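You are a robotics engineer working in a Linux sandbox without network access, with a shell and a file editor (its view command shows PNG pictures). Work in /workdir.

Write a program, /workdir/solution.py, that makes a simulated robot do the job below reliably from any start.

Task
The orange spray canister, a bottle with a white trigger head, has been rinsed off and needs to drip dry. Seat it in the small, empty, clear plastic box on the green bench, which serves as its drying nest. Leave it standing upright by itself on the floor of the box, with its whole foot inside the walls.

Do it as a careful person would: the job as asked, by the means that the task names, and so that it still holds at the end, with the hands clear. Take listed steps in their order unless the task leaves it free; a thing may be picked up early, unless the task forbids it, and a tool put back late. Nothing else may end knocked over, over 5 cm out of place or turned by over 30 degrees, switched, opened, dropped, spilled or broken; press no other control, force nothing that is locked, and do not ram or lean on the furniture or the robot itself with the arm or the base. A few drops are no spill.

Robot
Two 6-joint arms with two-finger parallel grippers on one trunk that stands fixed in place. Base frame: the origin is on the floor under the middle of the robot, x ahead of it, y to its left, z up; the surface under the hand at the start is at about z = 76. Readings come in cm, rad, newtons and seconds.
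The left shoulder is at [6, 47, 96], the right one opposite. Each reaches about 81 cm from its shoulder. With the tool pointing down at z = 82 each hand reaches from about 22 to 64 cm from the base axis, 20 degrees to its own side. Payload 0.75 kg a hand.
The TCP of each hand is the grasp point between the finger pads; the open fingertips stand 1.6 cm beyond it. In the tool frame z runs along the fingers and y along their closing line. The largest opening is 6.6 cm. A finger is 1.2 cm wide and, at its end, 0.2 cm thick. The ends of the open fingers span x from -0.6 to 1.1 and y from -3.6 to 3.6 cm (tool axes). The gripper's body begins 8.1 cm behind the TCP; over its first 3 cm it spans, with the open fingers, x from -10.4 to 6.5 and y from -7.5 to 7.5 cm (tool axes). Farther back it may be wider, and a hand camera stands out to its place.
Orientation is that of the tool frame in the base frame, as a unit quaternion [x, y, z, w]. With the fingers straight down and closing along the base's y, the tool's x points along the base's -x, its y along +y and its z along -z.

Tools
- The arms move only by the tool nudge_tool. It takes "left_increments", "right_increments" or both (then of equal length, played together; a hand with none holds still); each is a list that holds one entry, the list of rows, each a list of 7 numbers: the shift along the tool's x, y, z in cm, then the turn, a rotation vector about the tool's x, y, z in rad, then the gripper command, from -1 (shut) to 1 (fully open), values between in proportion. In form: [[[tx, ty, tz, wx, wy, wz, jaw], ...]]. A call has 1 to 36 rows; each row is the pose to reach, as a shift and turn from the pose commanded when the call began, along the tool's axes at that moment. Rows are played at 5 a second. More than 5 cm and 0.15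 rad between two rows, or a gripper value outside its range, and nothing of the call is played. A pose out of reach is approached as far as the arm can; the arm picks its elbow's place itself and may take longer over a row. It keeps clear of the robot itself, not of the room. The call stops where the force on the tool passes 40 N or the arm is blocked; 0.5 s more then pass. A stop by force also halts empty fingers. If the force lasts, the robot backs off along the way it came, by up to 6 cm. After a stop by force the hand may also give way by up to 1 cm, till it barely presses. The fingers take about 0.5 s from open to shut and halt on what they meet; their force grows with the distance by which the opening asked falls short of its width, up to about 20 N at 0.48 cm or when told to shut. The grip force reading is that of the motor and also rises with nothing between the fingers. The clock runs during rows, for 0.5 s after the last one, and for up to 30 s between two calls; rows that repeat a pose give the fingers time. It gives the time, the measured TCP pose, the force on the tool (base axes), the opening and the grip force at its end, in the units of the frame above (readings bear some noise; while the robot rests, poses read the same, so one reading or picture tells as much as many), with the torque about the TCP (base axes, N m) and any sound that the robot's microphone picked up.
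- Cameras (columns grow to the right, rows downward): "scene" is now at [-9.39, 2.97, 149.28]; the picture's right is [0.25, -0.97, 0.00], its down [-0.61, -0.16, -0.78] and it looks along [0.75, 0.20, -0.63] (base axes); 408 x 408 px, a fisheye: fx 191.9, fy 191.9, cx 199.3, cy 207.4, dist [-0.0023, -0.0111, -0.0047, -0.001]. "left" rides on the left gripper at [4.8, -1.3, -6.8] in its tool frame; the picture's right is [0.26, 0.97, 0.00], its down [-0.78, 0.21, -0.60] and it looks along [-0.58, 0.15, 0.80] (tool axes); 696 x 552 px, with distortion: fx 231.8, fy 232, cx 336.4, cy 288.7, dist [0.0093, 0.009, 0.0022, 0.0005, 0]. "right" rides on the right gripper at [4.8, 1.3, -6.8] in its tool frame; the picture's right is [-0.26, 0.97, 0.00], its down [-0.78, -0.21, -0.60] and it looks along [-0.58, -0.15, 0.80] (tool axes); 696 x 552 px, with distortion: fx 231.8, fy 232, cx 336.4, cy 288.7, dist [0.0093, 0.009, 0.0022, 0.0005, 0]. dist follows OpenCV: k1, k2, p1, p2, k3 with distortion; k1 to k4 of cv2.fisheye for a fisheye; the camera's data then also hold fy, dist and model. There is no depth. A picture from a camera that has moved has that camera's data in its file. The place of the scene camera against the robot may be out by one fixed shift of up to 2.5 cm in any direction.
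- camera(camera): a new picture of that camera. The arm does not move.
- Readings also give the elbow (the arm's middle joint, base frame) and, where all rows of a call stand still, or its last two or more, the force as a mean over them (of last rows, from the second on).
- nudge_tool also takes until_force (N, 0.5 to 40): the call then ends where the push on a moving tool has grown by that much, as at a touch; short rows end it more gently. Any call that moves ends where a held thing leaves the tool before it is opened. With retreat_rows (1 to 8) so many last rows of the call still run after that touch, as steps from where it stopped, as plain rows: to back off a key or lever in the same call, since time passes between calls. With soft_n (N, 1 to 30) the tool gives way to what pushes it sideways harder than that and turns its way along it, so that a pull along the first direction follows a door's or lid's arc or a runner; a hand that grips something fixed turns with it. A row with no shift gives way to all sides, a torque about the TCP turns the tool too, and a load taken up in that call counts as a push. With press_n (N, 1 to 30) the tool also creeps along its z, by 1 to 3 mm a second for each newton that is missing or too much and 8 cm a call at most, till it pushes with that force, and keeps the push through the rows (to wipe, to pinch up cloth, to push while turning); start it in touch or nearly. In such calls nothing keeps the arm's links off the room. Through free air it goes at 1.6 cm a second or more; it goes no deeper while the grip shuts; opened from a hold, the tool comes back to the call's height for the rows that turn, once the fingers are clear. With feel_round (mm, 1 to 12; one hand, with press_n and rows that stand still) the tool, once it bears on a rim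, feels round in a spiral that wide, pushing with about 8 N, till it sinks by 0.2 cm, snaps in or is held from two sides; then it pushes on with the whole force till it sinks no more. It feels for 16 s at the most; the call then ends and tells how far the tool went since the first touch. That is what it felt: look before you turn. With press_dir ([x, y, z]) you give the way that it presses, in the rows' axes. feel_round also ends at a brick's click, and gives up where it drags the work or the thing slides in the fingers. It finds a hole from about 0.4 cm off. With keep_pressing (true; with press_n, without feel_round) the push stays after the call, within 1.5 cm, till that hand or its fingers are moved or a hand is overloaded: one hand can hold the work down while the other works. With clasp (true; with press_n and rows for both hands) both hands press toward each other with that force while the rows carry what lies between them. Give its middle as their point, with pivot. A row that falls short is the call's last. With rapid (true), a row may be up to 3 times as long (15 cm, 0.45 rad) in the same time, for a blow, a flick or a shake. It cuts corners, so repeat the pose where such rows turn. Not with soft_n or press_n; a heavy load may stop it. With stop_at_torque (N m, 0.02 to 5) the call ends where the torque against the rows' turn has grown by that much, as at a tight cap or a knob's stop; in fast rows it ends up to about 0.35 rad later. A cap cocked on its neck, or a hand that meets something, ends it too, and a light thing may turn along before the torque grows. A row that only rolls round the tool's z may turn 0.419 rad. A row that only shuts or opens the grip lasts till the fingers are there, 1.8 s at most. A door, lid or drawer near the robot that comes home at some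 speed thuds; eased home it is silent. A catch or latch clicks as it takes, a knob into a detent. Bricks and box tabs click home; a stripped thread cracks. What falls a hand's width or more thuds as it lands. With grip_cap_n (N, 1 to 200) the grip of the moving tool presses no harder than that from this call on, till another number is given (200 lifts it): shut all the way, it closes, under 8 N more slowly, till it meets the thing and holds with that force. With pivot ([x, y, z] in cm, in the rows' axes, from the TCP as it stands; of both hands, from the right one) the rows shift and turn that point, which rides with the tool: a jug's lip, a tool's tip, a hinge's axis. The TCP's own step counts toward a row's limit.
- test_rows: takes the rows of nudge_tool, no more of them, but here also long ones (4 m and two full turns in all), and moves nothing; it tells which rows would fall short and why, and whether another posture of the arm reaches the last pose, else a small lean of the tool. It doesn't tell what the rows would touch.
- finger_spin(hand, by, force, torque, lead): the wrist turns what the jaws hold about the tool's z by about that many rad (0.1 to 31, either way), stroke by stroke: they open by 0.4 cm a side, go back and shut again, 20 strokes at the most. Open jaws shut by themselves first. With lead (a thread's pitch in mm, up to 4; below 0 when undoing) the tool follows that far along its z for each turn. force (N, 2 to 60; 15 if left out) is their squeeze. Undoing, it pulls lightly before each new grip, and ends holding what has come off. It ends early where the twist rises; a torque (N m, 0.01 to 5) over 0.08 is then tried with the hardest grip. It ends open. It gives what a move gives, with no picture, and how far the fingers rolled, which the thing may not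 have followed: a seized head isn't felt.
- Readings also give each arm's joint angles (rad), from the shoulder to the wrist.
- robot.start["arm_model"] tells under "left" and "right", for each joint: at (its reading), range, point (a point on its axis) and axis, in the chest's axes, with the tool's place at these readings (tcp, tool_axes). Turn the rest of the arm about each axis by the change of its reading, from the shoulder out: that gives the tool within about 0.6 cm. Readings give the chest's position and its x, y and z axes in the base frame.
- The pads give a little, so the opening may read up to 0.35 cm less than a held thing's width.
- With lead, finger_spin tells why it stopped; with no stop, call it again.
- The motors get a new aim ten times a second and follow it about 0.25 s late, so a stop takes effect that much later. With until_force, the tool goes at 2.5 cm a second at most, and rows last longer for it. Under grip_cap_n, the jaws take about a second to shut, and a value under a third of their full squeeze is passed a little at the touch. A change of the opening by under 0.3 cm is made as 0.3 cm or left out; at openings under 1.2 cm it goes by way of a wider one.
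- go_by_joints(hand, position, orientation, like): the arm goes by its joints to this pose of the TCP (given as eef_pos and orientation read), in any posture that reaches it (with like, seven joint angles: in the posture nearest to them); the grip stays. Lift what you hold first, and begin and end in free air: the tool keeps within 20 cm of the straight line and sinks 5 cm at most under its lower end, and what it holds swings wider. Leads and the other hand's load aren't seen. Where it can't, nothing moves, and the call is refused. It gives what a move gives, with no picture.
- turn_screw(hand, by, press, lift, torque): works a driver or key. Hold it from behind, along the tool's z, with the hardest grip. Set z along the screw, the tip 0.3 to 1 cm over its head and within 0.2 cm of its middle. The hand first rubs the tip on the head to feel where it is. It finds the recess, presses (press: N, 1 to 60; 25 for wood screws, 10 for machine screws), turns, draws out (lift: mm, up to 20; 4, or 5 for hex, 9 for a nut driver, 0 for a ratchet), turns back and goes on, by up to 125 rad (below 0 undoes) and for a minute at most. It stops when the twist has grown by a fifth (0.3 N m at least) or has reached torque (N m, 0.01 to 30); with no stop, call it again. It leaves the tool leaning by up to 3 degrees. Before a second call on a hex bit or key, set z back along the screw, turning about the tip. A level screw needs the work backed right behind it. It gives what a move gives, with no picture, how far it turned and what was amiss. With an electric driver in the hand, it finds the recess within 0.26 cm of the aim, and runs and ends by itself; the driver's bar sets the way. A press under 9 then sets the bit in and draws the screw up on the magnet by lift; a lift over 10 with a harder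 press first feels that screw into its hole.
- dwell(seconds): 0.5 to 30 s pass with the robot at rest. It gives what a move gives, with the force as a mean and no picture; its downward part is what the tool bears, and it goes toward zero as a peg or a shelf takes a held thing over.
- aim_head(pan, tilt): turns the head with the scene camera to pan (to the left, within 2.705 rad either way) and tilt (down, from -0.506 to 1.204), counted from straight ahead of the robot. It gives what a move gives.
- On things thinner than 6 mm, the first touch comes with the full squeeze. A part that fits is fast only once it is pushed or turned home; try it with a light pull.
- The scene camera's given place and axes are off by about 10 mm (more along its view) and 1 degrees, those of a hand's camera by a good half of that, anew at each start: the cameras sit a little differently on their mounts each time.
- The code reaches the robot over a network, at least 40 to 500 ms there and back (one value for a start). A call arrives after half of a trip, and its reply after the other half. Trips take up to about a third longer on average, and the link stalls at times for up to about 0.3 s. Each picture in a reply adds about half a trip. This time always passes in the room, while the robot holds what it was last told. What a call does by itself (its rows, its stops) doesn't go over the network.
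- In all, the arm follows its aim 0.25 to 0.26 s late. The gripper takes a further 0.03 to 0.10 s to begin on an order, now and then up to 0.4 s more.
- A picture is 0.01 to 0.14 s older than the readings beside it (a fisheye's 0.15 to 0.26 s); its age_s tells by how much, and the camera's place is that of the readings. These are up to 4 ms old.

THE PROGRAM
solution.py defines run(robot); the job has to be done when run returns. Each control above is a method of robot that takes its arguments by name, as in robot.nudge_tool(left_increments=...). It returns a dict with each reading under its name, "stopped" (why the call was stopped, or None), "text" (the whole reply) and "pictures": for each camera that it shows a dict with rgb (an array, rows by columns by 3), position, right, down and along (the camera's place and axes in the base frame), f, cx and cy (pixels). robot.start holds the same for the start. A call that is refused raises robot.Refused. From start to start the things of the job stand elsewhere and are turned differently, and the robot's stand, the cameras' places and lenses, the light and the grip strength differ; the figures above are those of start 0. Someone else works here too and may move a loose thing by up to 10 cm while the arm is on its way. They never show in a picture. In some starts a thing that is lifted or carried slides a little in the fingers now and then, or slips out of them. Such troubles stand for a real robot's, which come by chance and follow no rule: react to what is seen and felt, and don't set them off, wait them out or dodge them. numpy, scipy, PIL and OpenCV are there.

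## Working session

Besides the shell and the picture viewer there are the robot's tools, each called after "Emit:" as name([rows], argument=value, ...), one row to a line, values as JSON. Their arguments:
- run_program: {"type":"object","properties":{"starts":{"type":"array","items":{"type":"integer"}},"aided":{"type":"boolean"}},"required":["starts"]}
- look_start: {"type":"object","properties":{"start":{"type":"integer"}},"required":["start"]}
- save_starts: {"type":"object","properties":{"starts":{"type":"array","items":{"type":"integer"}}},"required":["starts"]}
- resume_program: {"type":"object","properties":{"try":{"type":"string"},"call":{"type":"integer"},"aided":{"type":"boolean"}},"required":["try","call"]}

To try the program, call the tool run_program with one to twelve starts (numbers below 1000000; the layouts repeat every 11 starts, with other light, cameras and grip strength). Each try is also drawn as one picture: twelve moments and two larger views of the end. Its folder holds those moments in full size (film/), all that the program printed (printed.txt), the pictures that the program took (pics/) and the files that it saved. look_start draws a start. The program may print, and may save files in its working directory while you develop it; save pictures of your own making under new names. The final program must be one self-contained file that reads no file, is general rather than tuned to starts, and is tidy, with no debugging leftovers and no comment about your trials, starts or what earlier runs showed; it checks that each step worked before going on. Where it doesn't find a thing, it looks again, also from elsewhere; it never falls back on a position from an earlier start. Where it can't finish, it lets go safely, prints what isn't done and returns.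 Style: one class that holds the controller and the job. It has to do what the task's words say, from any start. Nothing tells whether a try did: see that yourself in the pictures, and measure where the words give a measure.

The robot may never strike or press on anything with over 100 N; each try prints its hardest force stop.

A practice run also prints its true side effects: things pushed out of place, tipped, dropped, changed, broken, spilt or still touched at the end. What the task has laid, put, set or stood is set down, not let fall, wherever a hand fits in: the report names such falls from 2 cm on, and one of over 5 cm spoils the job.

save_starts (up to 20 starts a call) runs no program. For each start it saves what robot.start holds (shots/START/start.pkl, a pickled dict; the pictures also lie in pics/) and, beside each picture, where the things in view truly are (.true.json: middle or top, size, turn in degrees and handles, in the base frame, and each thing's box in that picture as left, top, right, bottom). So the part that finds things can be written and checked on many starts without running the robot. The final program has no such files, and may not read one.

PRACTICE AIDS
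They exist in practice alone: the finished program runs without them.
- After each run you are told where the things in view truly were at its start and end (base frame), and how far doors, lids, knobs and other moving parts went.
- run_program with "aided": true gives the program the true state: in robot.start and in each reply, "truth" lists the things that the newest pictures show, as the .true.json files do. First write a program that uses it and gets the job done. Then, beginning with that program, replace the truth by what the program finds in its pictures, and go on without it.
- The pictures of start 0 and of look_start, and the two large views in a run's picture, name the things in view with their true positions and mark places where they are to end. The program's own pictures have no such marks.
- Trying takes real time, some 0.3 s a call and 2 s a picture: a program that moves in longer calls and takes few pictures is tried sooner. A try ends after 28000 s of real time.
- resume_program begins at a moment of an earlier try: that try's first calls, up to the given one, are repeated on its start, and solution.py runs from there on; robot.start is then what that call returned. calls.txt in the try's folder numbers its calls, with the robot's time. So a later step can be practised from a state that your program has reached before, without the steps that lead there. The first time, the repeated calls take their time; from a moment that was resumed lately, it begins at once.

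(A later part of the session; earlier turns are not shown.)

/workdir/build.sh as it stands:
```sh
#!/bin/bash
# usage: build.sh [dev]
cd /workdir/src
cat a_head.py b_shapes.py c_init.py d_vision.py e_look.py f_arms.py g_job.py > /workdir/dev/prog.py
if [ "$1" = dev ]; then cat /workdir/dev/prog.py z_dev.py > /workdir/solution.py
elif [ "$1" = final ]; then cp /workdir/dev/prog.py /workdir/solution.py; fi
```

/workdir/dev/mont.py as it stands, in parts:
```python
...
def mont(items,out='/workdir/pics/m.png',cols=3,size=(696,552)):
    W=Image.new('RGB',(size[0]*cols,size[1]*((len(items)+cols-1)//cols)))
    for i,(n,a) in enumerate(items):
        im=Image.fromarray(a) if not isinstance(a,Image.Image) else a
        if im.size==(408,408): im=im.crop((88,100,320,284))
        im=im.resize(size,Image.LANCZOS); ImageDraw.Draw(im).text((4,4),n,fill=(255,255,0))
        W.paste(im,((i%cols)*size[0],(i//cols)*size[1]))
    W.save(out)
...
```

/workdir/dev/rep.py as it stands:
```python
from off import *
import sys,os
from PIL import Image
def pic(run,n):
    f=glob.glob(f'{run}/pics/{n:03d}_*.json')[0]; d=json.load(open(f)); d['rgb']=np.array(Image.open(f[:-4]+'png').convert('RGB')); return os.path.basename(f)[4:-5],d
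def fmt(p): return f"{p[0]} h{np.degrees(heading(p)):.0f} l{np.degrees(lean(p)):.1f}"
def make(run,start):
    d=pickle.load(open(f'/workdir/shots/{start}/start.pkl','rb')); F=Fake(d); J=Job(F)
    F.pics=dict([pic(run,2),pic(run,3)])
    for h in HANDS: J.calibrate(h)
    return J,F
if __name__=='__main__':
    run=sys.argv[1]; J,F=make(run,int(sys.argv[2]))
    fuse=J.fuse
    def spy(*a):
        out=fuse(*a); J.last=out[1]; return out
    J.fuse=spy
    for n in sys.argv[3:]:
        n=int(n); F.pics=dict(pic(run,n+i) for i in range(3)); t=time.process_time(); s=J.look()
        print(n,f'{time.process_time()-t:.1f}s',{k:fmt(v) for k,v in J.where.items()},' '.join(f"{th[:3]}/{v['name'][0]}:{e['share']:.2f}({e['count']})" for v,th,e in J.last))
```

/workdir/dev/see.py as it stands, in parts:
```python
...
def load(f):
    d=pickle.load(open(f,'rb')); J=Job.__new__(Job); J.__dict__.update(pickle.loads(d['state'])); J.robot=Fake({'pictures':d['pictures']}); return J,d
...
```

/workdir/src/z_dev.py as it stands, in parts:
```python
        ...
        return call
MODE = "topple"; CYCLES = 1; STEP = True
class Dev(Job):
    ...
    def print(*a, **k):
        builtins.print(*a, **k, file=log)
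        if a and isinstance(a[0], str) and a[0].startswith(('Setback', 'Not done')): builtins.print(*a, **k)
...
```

```bash
cd /workdir/dev; python3 rep.py ../runs/024_start200 200 4 14 17 22; python3 - <<'E'
import json
for t in json.load(open('/workdir/shots/200/pics/000_scene.true.json'))['things']:
    if t['name'] in('glue remover spray','clear lidded box'): print(t)
E
cut -c1-60 ../runs/024_start206/calls.txt | awk '{d=$2-p; p=$2; if (d>6) print $0, d}'; echo;  cut -c1-60 ../runs/024_start204/calls.txt | awk '{d=$2-p; p=$2; if (d>6) print $0, d}'
```

```text
4 19.8s {'bottle': '[25.35 21.88 75.94] h-142 l2.2', 'box': '[32.69  1.31 76.05] h90 l0.4'} bot/s:0.75(92) box/r:0.74(111) box/s:0.77(83)
14 1.0s {'bottle': '[25.65 20.87 75.97] h38 l0.2', 'box': '[33.11  0.3  76.04] h90 l0.4'} bot/l:0.74(152) bot/r:0.66(125) bot/s:0.77(100) box/l:0.91(115) box/r:0.83(109) box/s:0.76(83)
17 1.0s {'bottle': '[25.62 20.87 75.97] h38 l0.2', 'box': '[33.09  0.29 76.04] h90 l0.4'} bot/l:0.74(150) bot/r:0.66(125) bot/s:0.77(101) box/l:0.91(115) box/r:0.82(107) box/s:0.76(83)
22 1.0s {'bottle': '[25.65 20.89 75.97] h38 l0.3', 'box': '[33.1   0.29 76.04] h90 l0.4'} bot/l:0.73(142) bot/r:0.65(122) bot/s:0.77(101) box/l:0.88(113) box/r:0.86(110) box/s:0.76(83)
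{'name': 'glue remover spray', 'centre': [26.0, 20.9, 87.2], 'size': [9.9, 5.2, 22.5], 'yaw': -142.0, 'tilt': 0, 'foot_top_z': [76.0, 98.5], 'box': [99, 265, 137, 316]}
{'name': 'clear lidded box', 'centre': [33.0, 0.0, 79.0], 'size': [16.2, 9.0, 6.1], 'yaw': -90.0, 'tilt': 0, 'foot_top_z': [76.0, 82.1], 'box': [153, 269, 196, 297]}
7 19.0 s go_by_joints 16.2
34 59.8 s nudge_tool 14
39 80.1 s nudge_tool 18.6
43 95.5 s nudge_tool 14.7
81 153.7 s nudge_tool 15.5
85 171.9 s nudge_tool 17.4
90 190.7 s nudge_tool 17.2
96 208.1 s nudge_tool 15
101 229.0 s nudge_tool 18.7

7 13.8 s go_by_joints 10.3
50 82.3 s nudge_tool 17.2
55 99.8 s nudge_tool 15.4
60 115.3 s nudge_tool 13.3
64 135.6 s nudge_tool 19.2
```

```bash
cd /workdir/dev; ls ../runs/024_start204/pics/*.png | xargs -n1 basename | tr '\n' ' '; echo; ls ../runs/024_start206/pics/*.png | xargs -n1 basename | tr '\n' ' '; cat mont.py; cut -c1-60 ../runs/024_start204/calls.txt | sed -n 25,70p | tr '\n' ';'
```

```text
000_left.png 000_right.png 000_scene.png 002_left.png 003_right.png 004_left.png 005_right.png 006_scene.png 016_left.png 017_right.png 018_scene.png 021_left.png 022_right.png 023_scene.png 025_left.png 026_right.png 027_scene.png 031_left.png 032_right.png 033_scene.png 038_left.png 039_right.png 040_scene.png 043_left.png 044_right.png 045_scene.png 047_left.png 048_right.png 049_scene.png 053_left.png 054_right.png 055_scene.png 059_left.png 060_right.png 061_scene.png 065_left.png 066_right.png 067_scene.png 070_left.png 071_right.png 072_scene.png 078_left.png 079_right.png 080_scene.png 
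000_left.png 000_right.png 000_scene.png 002_left.png 003_right.png 004_left.png 005_right.png 006_scene.png 015_left.png 016_right.png 017_scene.png 019_left.png 020_right.png 021_scene.png 024_left.png 025_right.png 026_scene.png 028_left.png 029_right.png 030_scene.png 034_left.png 035_right.png 036_scene.png 040_left.png 041_right.png 042_scene.png 045_left.png 046_right.png 047_scene.png 050_left.png 051_right.png 052_scene.png 057_left.png 058_right.png 059_scene.png 067_left.png 068_right.png 069_scene.png 071_left.png 072_right.png 073_scene.png 075_left.png 076_right.png 077_scene.png 080_left.png 081_right.png 082_scene.png 086_left.png 088_right.png 089_scene.png 092_left.png 093_right.png 094_scene.png 098_left.png 099_right.png 100_scene.png 105_left.png 106_right.png 107_scene.png 111_left.png 112_right.png 113_scene.png 116_left.png 117_right.png 118_scene.png 122_left.png 123_right.png 124_scene.png import sys,glob,pickle
from PIL import Image, ImageDraw
def mont(items,out='/workdir/pics/m.png',cols=3,size=(696,552)):
    W=Image.new('RGB',(size[0]*cols,size[1]*((len(items)+cols-1)//cols)))
    for i,(n,a) in enumerate(items):
        im=Image.fromarray(a) if not isinstance(a,Image.Image) else a
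        if im.size==(408,408): im=im.crop((88,100,320,284))
        im=im.resize(size,Image.LANCZOS); ImageDraw.Draw(im).text((4,4),n,fill=(255,255,0))
        W.paste(im,((i%cols)*size[0],(i//cols)*size[1]))
    W.save(out)
if __name__=='__main__':
    d=sys.argv[1]; items=[]
    for a in sys.argv[2:]:
        tag,c=a.split(':'); f=sorted(glob.glob(f'{d}/shot_*{tag}*.pkl'))[-1]
        items.append((a,pickle.load(open(f,'rb'))['pictures'][c]['rgb']))
    mont(items,size=(580,460))
25 37.0 s nudge_tool;26 38.0 s nudge_tool;27 39.1 s nudge_tool;28 39.4 s camera;29 39.9 s camera;30 40.3 s camera;31 43.7 s nudge_tool;32 45.0 s nudge_tool;33 46.2 s nudge_tool;34 46.5 s camera;35 47.0 s camera;36 47.5 s camera;37 53.0 s nudge_tool;38 53.3 s camera;39 53.7 s camera;40 54.1 s camera;41 56.6 s nudge_tool;42 56.9 s camera;43 57.3 s camera;44 57.7 s camera;45 62.9 s nudge_tool;46 63.9 s nudge_tool;47 64.2 s camera;48 64.6 s camera;49 65.1 s camera;50 82.3 s nudge_tool;51 83.3 s nudge_tool;52 83.6 s camera;53 84.0 s camera;54 84.4 s camera;55 99.8 s nudge_tool;56 100.8 s nudge_tool;57 101.1 s camera;58 101.5 s camera;59 102.0 s camera;60 115.3 s nudge_tool;61 115.6 s camera;62 116.0 s camera;63 116.4 s camera;64 135.6 s nudge_tool;65 140.0 s nudge_tool;66 143.2 s nudge_tool;67 143.5 s camera;68 143.9 s camera;69 144.3 s camera;70 148.9 s nudge_tool;
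```

```bash
cd /workdir/dev; python3 - <<'E'
from mont import *
it=[]
for r,ns in (('204',['047_left','053_left','054_right']),('206',['034_left','040_left','092_left'])):
    for n in ns: it.append((r+' '+n,Image.open(f'../runs/024_start{r}/pics/{n}.png').convert('RGB')))
mont(it,size=(520,412))
E
```

```text
(no output)
```

View /workdir/pics/m.png

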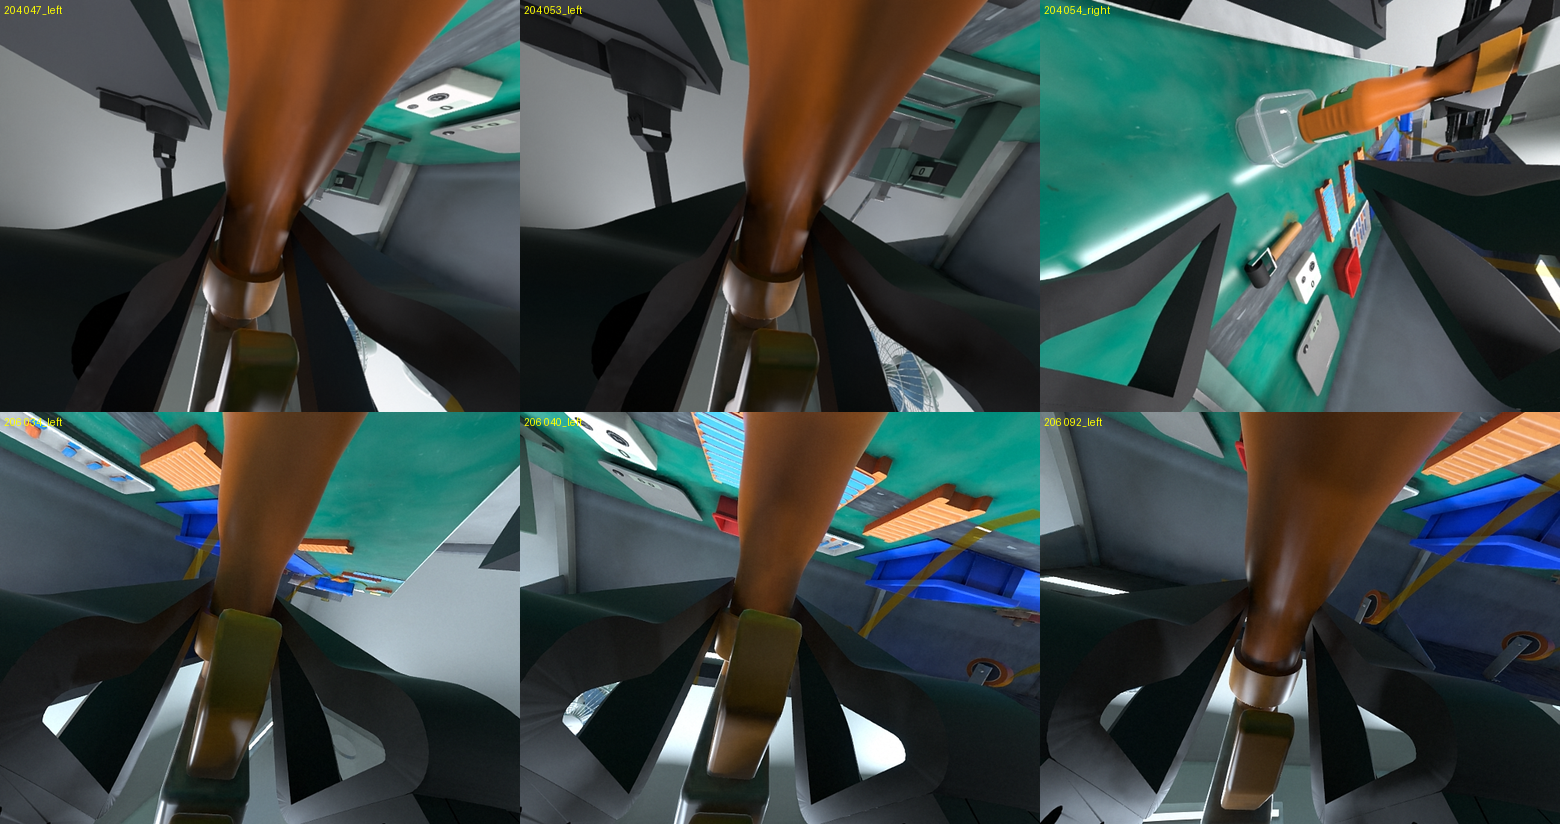

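```bash
cd /workdir; cp solution.py dev/final_v024.py; rm -rf src_v4; cp -r src src_v4; sed -i 's/^MODE = "topple"; CYCLES = 1; STEP = True/MODE = "none"; CYCLES = 1; STEP = False/' src/z_dev.py; sed -n 60,190p src/z_dev.py; ./build.sh dev; cat lg.sh
```

```text
        else: Job.steer(self, *poses, **kw)
    def give_up(self): pass
    drops = 0
    def play(self, hand, aims, jaws=None):
        if MODE == 'drop' and self.grip is not None and hand == self.hand and jaws is None and len(aims) >= 4 and self.drops < 4 and self.foot_height() > 1.5 and lean(self.where['bottle']) < .2:
            rng = np.random.default_rng(int(abs(self.now[hand + '_eef_pos'][0] * 1e4)))
            if rng.random() < .7:
                self.drops += 1; k = int(rng.integers(0, len(aims) - 2)); n = int(rng.integers(3, 6))
                aims = (aims + [aims[-1]] * 9)[:k + n + 2]
                print('Setback DROP', k, n, 'height', round(self.foot_height(), 1))
                Job.play(self, hand, aims, [-1] * k + [rng.uniform(.1, .4)] * n + [-1] * 2)
                raise RuntimeError('dropped')
        if 'bottle' in self.where and lean(self.where['bottle']) > .6: self.drops = 9
        Job.play(self, hand, aims, jaws)
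    def check_grip(self):
        if MODE == 'carry' and not self.did: self.fake('box')
        Job.check_grip(self)
    def choose(self):
        if MODE in ('bottle', 'box') and not self.did: self.fake(MODE)
        t = time.process_time(); p = Job.choose(self)
        print('PLAN', p['hand'], f"cost {p['cost']:.2f}", 'grasp', p['pose'][0], p['pose'][1][:, 2], 'x', p['pose'][1][:, 0], 'goal', fmt(p['goal']), f'{time.process_time()-t:.1f}s')
        return p
def hold(J, spy):
    global GRASPS
    ALL = GRASPS
    J.now = spy.aim_head(pan=0.2, tilt=0.95)
    for h in HANDS: J.calibrate(h)
    J.find(); goal = np.array([34, J.where['box'][0][1] + 21, BENCH]), rot_z(-np.pi / 2)
    def go(p):
        try: J.transfer(p)
        except RuntimeError as e: print('Setback', e); J.recover()
        J.find()
    for az in [0, 25, 50, -25, -50] * 4:
        GRASPS = ALL
        for _ in range(4):
            d, a = apart(J.where['bottle'], goal)
            if d < 4 and a < .35: break
            p = J.plan(J.where['bottle'], [goal])
            if not p or p['cost'] > 3: p = min(filter(None, [J.plan(J.where['bottle'], [(goal[0], rot_z(y))]) for y in (0, np.pi)]), key=lambda p: p['cost'])
            go(p)
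        GRASPS = [g for g in ALL if g['risk'] < 4 and abs(np.degrees(heading((0, rot_z(np.arctan2(g['pose'][1][1, 2], g['pose'][1][0, 2]))))) - az) < 1]
        p = J.plan(J.where['bottle'], [upright(J.where['bottle'])])
        if not p: print('HOLD', az, 'no plan'); continue
        zs = []
        try:
            p['lookout'] = J.lookout(p); J.watch(J.other(p['hand']), *p['lookout']); J.pick(p)
            spot = upright(J.where['bottle']); t0 = J.now['t']
            for by in ((0, 0, 2.5), (0, -3, 3), (2, 2, 2), (-2, 0, 3), (0, 2, 2), (0, 0, 2.5)):
                J.steer(shifted(spot, np.array(by)), step=1.0, within=1.0)
                zs.append(f"{invert(J.grip)[0][2]:.1f}/{J.now[J.hand + '_gripper_width']:.1f}/{spy.T['g']['tilt']}")
            J.set_down(0)
        except RuntimeError as e:
            zs.append(str(e)[:40]); J.recover()
        print('HOLD', az, *zs); J.find()
        if lean(J.where['bottle']) > .3: return
def topple(J, spy, home, rng):
    J.now = spy.aim_head(pan=0.2, tilt=0.95)
    for h in HANDS: J.calibrate(h)
    J.find(); b = J.where['bottle']; box = J.where['box'][0]; best = []
    for s in (1, -1):
        d = b[1][:, 1] * s; end = b[0] + 26 * d
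        pen = max(0, box[0] - 8 - end[0]) + .3 * max(0, end[0] - box[0] - 15) + 5 * max(0, 1 - min(J.gap_to_box((b[0] + d * k, b[1])) for k in (5, 10, 15, 20, 24)))
        best.append((pen + rng.random(), d))
    d = min(best, key=lambda o: o[0])[1]; print('TOPPLE', d)
    for hand, tilt, roll in itertools.product(HANDS, (.5, .2, .8), np.arange(8) * np.pi / 4):
        sh = b[0] - J.arm[hand]['shoulder']; ax = tool_axes(np.arctan2(sh[1], sh[0]), tilt, roll)
        if abs(ax[:, 1] @ d) > .45: continue
        P = [(b[0] + d * k + UP * z, ax) for k, z in ((-6, 31), (-6, 20.5), (7, 19.5), (7, 31))]
        for q in J.inverse(hand, P[0]):
            way = J.follow(hand, q, path_through(P, 2)) is not None and J.route(hand, q)
            if way:
                J.travel(hand, way); J.set_jaws(hand, [-1]); J.reach(hand, P[1]); J.move(hand, *P[2:]); J.set_jaws(hand, [1, 1]); J.where.pop('bottle')
                J.travel(hand, J.route(hand, home[hand])); return
def run(robot):
    global print
    import builtins
    log = open('log.txt', 'w', buffering=1)
    def print(*a, **k):
        builtins.print(*a, **k, file=log)
        if a and isinstance(a[0], str) and a[0].startswith(('Setback', 'Not done')): builtins.print(*a, **k)
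    try:
        spy = Spy(robot)
        for h in HANDS:
            if robot.start[h + '_gripper_width'] < 6.4: spy.start = dict(spy.start, **spy.nudge_tool(**{h + '_increments': [[[0] * 6 + [1]] * 3]}))
        J = Dev(spy); home = {h: J.inverse(h, shifted(J.reading(h), 3 * UP)) or [J.joints(h)] for h in HANDS}
        home = {h: min(home[h], key=lambda q: np.abs(q - J.joints(h)).sum()) for h in HANDS}
        rng = np.random.default_rng(int(abs(robot.start['right_eef_pos'][0] * 1e4 + robot.start['right_contact_force'][2] * 977 + robot.start['pictures']['scene']['rgb'].sum())))
        global ATTEMPTS
        if STEP: ATTEMPTS = 1
        if MODE == 'hold': return hold(J, spy)
        for cycle in range(CYCLES if MODE in ('cycle', 'topple') else 1):
            if cycle:
                box = J.where['box'][0]
                while True:
                    spot = np.array([rng.uniform(26, 41), box[1] + rng.uniform(15, 34), BENCH])
                    if box[0] - 8.5 < spot[0] < box[0] + 7: break
                goal = spot, rot_z(rng.uniform(0, 2 * np.pi))
                print('SCATTER', fmt(goal))
                for leg in range(4):
                    d, a = apart(J.where['bottle'], goal)
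                    if (d < 3 and a < .3) or (leg > 1 and d < 3): break
                    p = J.plan(J.where['bottle'], [goal])
                    if not p or p['cost'] > 2:
                        opts = []
                        for sp, yaw in itertools.product([spot, J.free_spot(33, box[1] + 19, 4), J.free_spot(0, 0, 4)], np.arange(8) * np.pi / 4):
                            f = J.plan(J.where['bottle'], [(sp, rot_z(yaw))])
                            if f and f['cost'] < 3:
                                o = J.plan(f['goal'], [goal]); opts.append((f['cost'] + (o['cost'] if o else 10 + apart(f['goal'], goal)[1] + apart(f['goal'], goal)[0] / 5), f))
                        if not opts: break
                        p = min(opts, key=lambda o: o[0])[1]
                    try:
                        print('XPLAN', p['hand'], f"cost {p['cost']:.2f}", fmt(p['goal'])); J.transfer(p); J.find()
                    except RuntimeError as e:
                        print('Setback in scatter:', e)
                        for _ in range(3):
                            try: J.recover(); J.find(); break
                            except RuntimeError as e: print('Setback in scatter recover:', e)
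                for h in HANDS + HANDS:
                    if J.jaw[h] < 1: J.set_jaws(h, [1, 1])
                    way = np.abs(J.joints(h) - home[h]).max() > .1 and J.route(h, home[h])
                    if way: J.travel(h, way)
                spy.start = dict(spy.start, **J.now); spy.fresh = True
                J = Dev(spy)
            if MODE == 'topple':
                topple(J, spy, home, rng); spy.start = dict(spy.start, **J.now); spy.fresh = True; J = Dev(spy)
            print('CYCLE', cycle)
            J.run()
            if not J.seated(): break
    except SystemError: pass
    except Exception:
        traceback.print_exc(file=log); raise
#!/bin/bash
# lg.sh dir from to
sed -n "${2:-1},${3:-\$}p" $1/log.txt | sed 's/ box \[[^]]*\] h[^r]* rel/ rel/; s/ box \[[^]]*\] [-0-9.]* [0-9]* | est.*//; s/  */ /g' | cut -c1-190
```

Emit:
run_program(starts=[204,206], aided=true)

```text
start 204: the program ran to its end; ended at 176 s after 103 calls; force stops 0; side effects: none; picture: runs/026_start204/film.png
truly, at the start (base frame, cm): glue remover spray middle [32.2, 23.1, 87.2], turned -90.0 degrees; sample box top [33.0, -5.0, 76.4], turned -90.0 degrees; clear lidded box middle [33.0, -5.0, 79.0], turned -90.0 degrees; plastic cover middle [49.9, 24.4, 77.6], turned -94.0 degrees; plastic cover middle [51.3, 24.2, 77.6], turned -94.0 degrees; plastic cover middle [52.8, 24.1, 77.6], turned -94.0 degrees; plastic cover middle [54.3, 24.3, 77.6], turned -94.0 degrees; plastic cover middle [55.8, 24.1, 77.6], turned -94.0 degrees; hand roller middle [51.0, -13.7, 77.2], turned -90.0 degrees; plastic cover middle [57.2, 23.8, 77.6], turned -94.0 degrees; grooved jig number 7 middle [56.5, 24.0, 76.8], turned -94.0 degrees; grooved jig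 number 5 middle [56.5, 40.0, 76.8], turned -87.0 degrees; chipped cover middle [58.8, 24.5, 77.6], turned -94.0 degrees; plastic cover middle [49.8, 8.0, 77.6], turned -90.0 degrees; roller wheel middle [51.0, -20.0, 77.5], turned to 0.4 degrees (shut 0.0, open 360.0); plastic cover middle [51.3, 8.1, 77.6], turned -90.0 degrees
truly, at the end (base frame, cm): glue remover spray middle [32.9, -4.1, 87.6], turned -91.0 degrees; sample box top [33.0, -5.1, 76.4], turned -90.0 degrees; glue remover spray trigger middle [32.9, -1.1, 94.4], turned to -0.0 degrees (shut 0.0, open 20.0); roller wheel middle [51.0, -20.0, 77.5], turned to 0.4 degrees (shut 0.0, open 360.0); clear lidded box middle [33.0, -5.1, 79.0], turned -90.0 degrees; hand roller middle [51.0, -13.7, 77.2], turned -90.0 degrees; press ram middle [62.0, -38.0, 87.5], slid to 0.0 (shut 0.0, open 2.8); clear key middle [61.0, -12.2, 78.6], slid to -0.0 (shut 0.0, open 0.2); press lever middle [60.9, -42.0, 107.8], turned to -0.0 degrees (shut 0.0, open 80.0); plus-one key middle [61.0, -8.3, 78.6], slid to -0.0 (shut 0.0, open 0.2); plastic cover middle [49.8, 8.0, 77.6], turned -90.0 degrees; plastic cover middle [51.3, 8.1, 77.6], turned -90.0 degrees; strip counter middle [63.0, -10.0, 77.3], turned -90.0 degrees; plastic cover middle [52.8, 8.1, 77.6], turned -90.0 degrees; plastic cover middle [54.3, 8.1, 77.6], turned -90.0 degrees; plastic cover middle [55.8, 7.8, 77.6], turned -90.0 degrees
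truly, parts that move: roller wheel turns from 0 (shut) to 360 (open) degrees: 0.4 at the start, 0.4 to 0.4 on the way, 0.4 at the end; clear key slides from 0 (shut) to 2 (open) mm: -0 at the start, -0 to -0 on the way, -0 at the end; plus-one key slides from 0 (shut) to 2 (open) mm: -0 at the start, -0 to -0 on the way, -0 at the end; press ram slides from 0 (shut) to 28 (open) mm: 0 at the start, 0 to 0 on the way, 0 at the end; press lever turns from 0 (shut) to 80 (open) degrees: -0 at the start, -0 to -0 on the way, -0 at the end; glue remover spray trigger turns from 0 (shut) to 20 (open) degrees: -0 at the start, -0 to -0 on the way, -0 at the end; second tape reel turns from 0 (shut) to 360 (open) degrees: 0 at the start, 0 to 0 on the way, 0 at the end
Setback: the bottle has slid in the fingers

start 206: the program ran to its end; ended at 365 s after 163 calls; force stops 0; side effects: none; picture: runs/026_start206/film.png
truly, at the start (base frame, cm): glue remover spray middle [29.5, 31.9, 87.2], turned 48.0 degrees; sample box top [33.0, 0.0, 76.4], turned -90.0 degrees; glue remover spray trigger middle [27.5, 29.6, 94.0], turned to -0.0 degrees (shut 0.0, open 20.0); clear lidded box middle [33.0, 0.0, 79.0], turned -90.0 degrees; hand roller middle [51.0, -8.8, 77.2], turned -90.0 degrees; roller wheel middle [51.0, -15.0, 77.5], turned to 0.4 degrees (shut 0.0, open 360.0); plastic cover middle [49.9, 29.4, 77.6], turned -94.0 degrees; plastic cover middle [51.3, 29.2, 77.6], turned -94.0 degrees; plastic cover middle [52.8, 29.1, 77.6], turned -94.0 degrees; plastic cover middle [54.3, 29.3, 77.6], turned -94.0 degrees; grooved jig number 5 middle [56.5, 45.0, 76.8], turned -87.0 degrees; plastic cover middle [57.2, 12.9, 77.6], turned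 -90.0 degrees; grooved jig number 6 middle [56.5, 13.0, 76.8], turned -90.0 degrees; plus-one key middle [61.0, -3.3, 78.6], slid to -0.0 (shut 0.0, open 0.2); plastic cover middle [55.8, 29.1, 77.6], turned -94.0 degrees; clear key middle [61.0, -7.2, 78.6], slid to -0.0 (shut 0.0, open 0.2)
truly, at the end (base frame, cm): glue remover spray middle [32.5, 0.6, 87.6], turned -91.0 degrees; glue remover spray trigger middle [32.5, 3.7, 94.4], turned to -0.0 degrees (shut 0.0, open 20.0); roller wheel middle [51.0, -15.0, 77.5], turned to 0.4 degrees (shut 0.0, open 360.0); hand roller middle [51.0, -8.8, 77.2], turned -90.0 degrees; clear lidded box middle [33.0, 0.0, 79.0], turned -90.0 degrees; press ram middle [62.0, -33.0, 87.5], slid to 0.0 (shut 0.0, open 2.8); clear key middle [61.0, -7.2, 78.6], slid to -0.0 (shut 0.0, open 0.2); plus-one key middle [61.0, -3.3, 78.6], slid to -0.0 (shut 0.0, open 0.2); press lever middle [60.9, -37.0, 107.8], turned to -0.0 degrees (shut 0.0, open 80.0); strip counter middle [63.0, -5.0, 77.3], turned -90.0 degrees; plastic cover middle [49.8, 13.0, 77.6], turned -90.0 degrees; plastic cover middle [51.3, 13.1, 77.6], turned -90.0 degrees; plastic cover middle [52.8, 13.0, 77.6], turned -90.0 degrees; plastic cover middle [54.3, 13.0, 77.6], turned -90.0 degrees; plastic cover middle [55.8, 12.8, 77.6], turned -90.0 degrees; plastic cover middle [57.2, 12.9, 77.6], turned -90.0 degrees
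truly, parts that move: glue remover spray trigger turns from 0 (shut) to 20 (open) degrees: -0 at the start, -0 to -0 on the way, -0 at the end; roller wheel turns from 0 (shut) to 360 (open) degrees: 0.4 at the start, 0.4 to 0.4 on the way, 0.4 at the end; plus-one key slides from 0 (shut) to 2 (open) mm: -0 at the start, -0 to -0 on the way, -0 at the end; clear key slides from 0 (shut) to 2 (open) mm: -0 at the start, -0 to -0 on the way, -0 at the end; press ram slides from 0 (shut) to 28 (open) mm: 0 at the start, 0 to 0 on the way, 0 at the end; press lever turns from 0 (shut) to 80 (open) degrees: -0 at the start, -0 to -0 on the way, -0 at the end
Setback: the held bottle or the box under it isn't to be seen
```

```bash
cd /workdir; ./lg.sh runs/026_start204 | sed -n 18,110p
```

```text
 bottle [32. 22.38 75.98] h91 l0.2 rel [27.47 0.68 0.05] h1 l0.7 
 TRUE [32.2, 23.1, 87.2] yaw -90.0 tilt 0 foot 76.0
 #21 l 5 t=30.7 [31.36 26.11 91.38] F[2. 2. 6.] w=6.6 g=0.1 
L3 #24 0.6s bot/l:0.76(221) bot/r:0.82(104) bot/s:0.65(80) box/r:0.82(109) box/s:0.82(89)
 bottle [31.81 22.29 76. ] h91 l0.1 rel [27.43 0.72 0.04] h1 l0.4 tcp [ 4.17 -0.09 15.94] z [-0.94 0. -0.34]
 TRUE [32.2, 23.1, 87.2] yaw -90.0 tilt 0 foot 76.0
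 #25 l 3 t=33.9 [30.96 22.2 90.01] F[-11. 5. 5.] w=6.6 g=0.1 
 #26 l 1 t=34.8 [31.3 22.04 90.14] F[-11. 4. 6.] w=6.6 g=0.3 
L4 #29 0.6s bot/l:0.71(159) bot/r:0.82(103) bot/s:0.61(71) box/r:0.81(108) box/s:0.83(90)
 bottle [31.73 22.31 76.01] h91 l0.4 rel [27.45 0.7 0.06] h1 l0.7 tcp [ 0.07 -0.04 14.68] z [-0.94 0.01 -0.35]
 TRUE [32.2, 23.1, 87.2] yaw -90.0 tilt 0 foot 76.0
 #30 l 7 t=39.1 [31.53 21.94 90.18] F[-5. 3. 5.] w=2.8 g=23.8 
 #31 l 3 t=40.5 [31.17 22.14 91.51] F[ -2. -1. -17.] w=2.78 g=23.2 
 #32 l 2 t=42.3 [31.7 21.92 93.54] F[ -6. -1. -12.] w=3.04 g=24.5 
L5 #35 2.7s bot/l:0.64(138) bot/r:0.77(97) bot/s:0.63(71) box/r:0.82(109) box/s:0.82(89)
 bottle [32.24 22.52 76. ] h92 l0.2 rel [27.66 0.22 0.07] h2 l0.7 tcp [-0.22 0. 18.08] z [-0.95 0.01 -0.33]
 TRUE [32.6, 23.4, 87.3] yaw -89.0 tilt 0 foot 76.0
Setback: the bottle has slid in the fingers
L6 #38 1.4s bot/l:0.63(138) bot/r:0.76(98) bot/s:0.64(70) box/l:0.48(20) box/r:0.81(108) box/s:0.83(90)
 bottle [32.26 22.49 76.05] h91 l0.2 rel [27.62 0.12 0.15] h1 l0.5 tcp [-0.21 0.1 17.96] z [-0.94 0.02 -0.33]
 TRUE [32.7, 23.4, 87.4] yaw -89.0 tilt 1 foot 76.1
 #39 l 1 t=49.8 [31.75 21.96 93.57] F[0. 2. 4.] w=3.02 g=24.0 
 #40 l 7 t=52.2 [31.73 21.91 93.48] F[-1. -0. 4.] w=6.55 g=0.1 
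 #41 l 12 t=55.3 [ 31.62 30.38 102.51] F[ -1. -0. -11.] w=6.55 g=0.0 
L7 #44 2.5s bot/l:0.71(97) bot/r:0.57(71) bot/s:0.58(72) box/l:0.79(46) box/r:0.82(109) box/s:0.81(88)
 bottle [32.29 22.63 75.98] h92 l0.4 rel [27.83 0.17 -0.09] h2 l0.5 
 TRUE [32.7, 23.4, 87.2] yaw -89.0 tilt 0 foot 76.0
PLAN left cost 0.66 grasp [ 0.2 -0. 14.73] [-0.98 0. -0.17] x [ 0.17 -0. -0.98] goal [32.55 -5.2 76.4 ] h90 l0.0 0.2s
 #45 r J t=60.1 [ 35.7 -25.15 93.22] F[ 9. 3. -4.] w=6.6 g=0.1 
 #46 l J t=61.4 [ 30.16 30.29 106.72] F[15. -1. 1.] w=6.55 g=0.1 
 #47 l J t=63.2 [38.66 44.85 96.29] F[-1. -0. 7.] w=6.55 g=0.1 
 #48 l J t=65.0 [ 47.29 52.38 102.32] F[ 2. -2. 9.] w=6.55 g=0.0 
 #49 l J t=66.8 [ 47.1 41.53 107.48] F[ 3. -3. 7.] w=6.55 g=0.1 
 #50 l J t=68.7 [ 31.01 32.55 103.74] F[-0. -3. 5.] w=6.55 g=0.1 
 #51 l J t=69.9 [32.01 32.81 99.37] F[-1. -1. 5.] w=6.55 g=0.1 
L8 #54 2.6s bot/l:0.66(111) bot/r:0.67(83) bot/s:0.59(72) box/r:0.81(109) box/s:0.81(88)
 bottle [32.46 22.57 76.01] h92 l0.2 rel [27.71 0.08 0.08] h2 l0.6 
 TRUE [32.7, 23.4, 87.2] yaw -89.0 tilt 0 foot 76.0
 #55 l 5 t=75.5 [31.67 32.25 91.98] F[-0. 1. 5.] w=6.55 g=0.1 
L9 #58 2.1s bot/l:0.81(154) bot/r:0.76(95) bot/s:0.58(72) box/r:0.81(108) box/s:0.82(89)
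 bottle [32.38 22.5 76. ] h92 l0.2 rel [27.75 0.09 0.05] h2 l0.6 
 TRUE [32.7, 23.4, 87.2] yaw -89.0 tilt 0 foot 76.0
 #59 l 5 t=80.7 [31.81 26.3 90.93] F[4. 2. 7.] w=6.55 g=0.1 
L10 #62 0.8s bot/l:0.75(203) bot/r:0.76(93) bot/s:0.62(75) box/r:0.81(108) box/s:0.83(90)
 bottle [32.3 22.48 76.01] h92 l0.2 rel [27.67 0.12 0.08] h2 l0.5 tcp [ 4.24 -0.19 15.3 ] z [-0.99 0. -0.17]
 TRUE [32.7, 23.4, 87.2] yaw -89.0 tilt 0 foot 76.0
 #63 l 3 t=84.1 [31.36 22.36 90.15] F[-10. 3. 8.] w=6.55 g=0.0 
 #64 l 1 t=85.0 [31.77 22.19 90.11] F[-8. 3. 1.] w=6.55 g=0.1 
 #65 l 1 t=86.0 [31.77 22.19 90.11] F[-4. 1. -2.] w=6.55 g=0.1 
L11 #68 1.1s bot/l:0.64(173) bot/r:0.76(94) bot/s:0.58(69) box/r:0.80(107) box/s:0.83(90)
 bottle [32.26 22.49 76.02] h92 l0.3 rel [27.7 0.1 0.09] h1 l0.7 tcp [ 0.18 -0.09 14.41] z [-0.98 -0. -0.18]
 TRUE [32.7, 23.4, 87.2] yaw -89.0 tilt 0 foot 76.0
 #69 l 7 t=91.1 [31.82 22.16 90.2 ] F[4. 1. 1.] w=2.78 g=24.1 
 #70 l 3 t=92.5 [31.72 22.2 92.08] F[ 2. -1. -18.] w=2.78 g=23.9 
 #71 l 2 t=93.8 [31.86 22.3 93.1 ] F[ 3. -2. -18.] w=2.78 g=23.4 
L12 #74 1.5s bot/l:0.52(127) bot/r:0.66(92) bot/s:0.64(76) box/r:0.81(109) box/s:0.81(88)
 bottle [32.14 22.18 79.1 ] h92 l1.6 rel [27.31 0.13 3.1 ] h1 l1.5 tcp [ 0.13 0.04 14.56] z [-0.98 0. -0.18]
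 TRUE [32.9, 23.5, 90.2] yaw -89.0 tilt 1 foot 78.9
 #75 l 13 t=99.8 [31.72 14.29 97.38] F[ -0. 1. -18.] w=2.78 g=23.3 
L13 #78 1.3s bot/l:0.43(109) bot/r:0.66(122) bot/s:0.59(87) box/r:0.81(109) box/s:0.83(90)
 bottle [32.05 14.67 83.42] h91 l0.9 rel [19.79 0.32 7.42] h1 l0.7 tcp [ 0.07 0.02 14.61] z [-0.98 0.01 -0.18]
 TRUE [32.7, 15.5, 94.7] yaw -90.0 tilt 1 foot 83.4
 #79 l 14 t=105.9 [32.3 -5.07 98.73] F[-11. 16. -2.] w=2.47 g=22.3 
 #80 l 1 t=106.9 [32.12 -5.42 97.83] F[-12. 15. -1.] w=2.47 g=21.9 
L14 #83 15.4s bot/r:0.64(166) bot/s:0.47(67) box/r:0.80(90) box/s:0.75(66)
 bottle [32.69 -3.89 83.4 ] h91 l4.7 rel [ 1.47 -0.28 7.39] h1 l4.8 tcp [ 0.02 0.05 15.13] z [-0.99 0.02 -0.1 ]
 TRUE [33.2, -3.6, 94.8] yaw -90.0 tilt 4 foot 83.2
 #84 l 1 t=124.5 [31.97 -5.97 99.33] F[ 2. -2. 2.] w=2.47 g=22.2 
 #85 l 1 t=125.5 [31.86 -5.75 98.74] F[ 1. -3. 2.] w=2.47 g=22.5 
L15 #88 1.6s bot/l:0.43(99) bot/r:0.72(144) bot/s:0.48(73) box/r:0.80(89) box/s:0.74(65)
 bottle [32.46 -5.36 84.07] h91 l1.1 rel [-0.22 -0.05 8.05] h0 l1.3 tcp [-0.29 0.03 15.14] z [-0.99 0.01 -0.12]
 TRUE [33.0, -4.1, 95.4] yaw -90.0 tilt 2 foot 84.0
 #89 l 6 t=130.3 [31.75 -5.76 94.26] F[ 2. -4. 2.] w=2.46 g=22.0 
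L16 #92 13.3s bot/l:0.42(96) bot/r:0.63(173) bot/s:0.51(71) box/r:0.83(93) box/s:0.63(51)
 bottle [32.39 -4.93 79.66] h91 l0.8 rel [0.16 0.03 3.64] h0 l0.9 tcp [-0.3 0.06 15.11] z [-0.99 0.02 -0.11]
 TRUE [32.9, -4.1, 91.0] yaw -91.0 tilt 0 foot 79.7
 #93 l 7 t=146.9 [31.64 -5.65 90.93] F[-6. 8. 7.] w=2.47 g=22.8 
L17 #96 15.2s bot/l:0.38(86) bot/r:0.70(137) bot/s:0.49(69) box/r:0.82(89) box/s:0.66(49)
 bottle [32.26 -4.8 76.39] h91 l1.1 rel [0.29 0.16 0.37] h1 l1.0 tcp [-0.3 0.05 15.12] z [-0.99 0.01 -0.1 ]
 TRUE [32.9, -4.0, 87.7] yaw -90.0 tilt 1 foot 76.4
 #97 l 1 t=164.3 [31.65 -5.73 90.92] F[ 1. -2. 5.] w=2.46 g=22.0 
 #98 l 7 t=167.2 [31.6 -5.63 90.43] F[ 1. -3. 4.] w=6.56 g=0.0 
 #99 l 12 t=170.5 [31.35 3.34 96.63] F[ -1. 3. -10.] w=6.56 g=0.1 
L18 #102 2.3s bot/l:0.76(156) bot/r:0.72(144) bot/s:0.54(84) box/r:0.79(85) box/s:0.78(64)
 bottle [32.41 -5.09 76.38] h91 l0.5 rel [0.12 0.12 0.37] h0 l0.5 
 TRUE [32.9, -4.1, 87.6] yaw -91.0 tilt 0 foot 76.4
 #103 l 7 t=176.1 [ 31.71 3.11 106.54] F[ -1. 1. -10.] w=6.56 g=0.0 
The bottle stands upright in the box.
```

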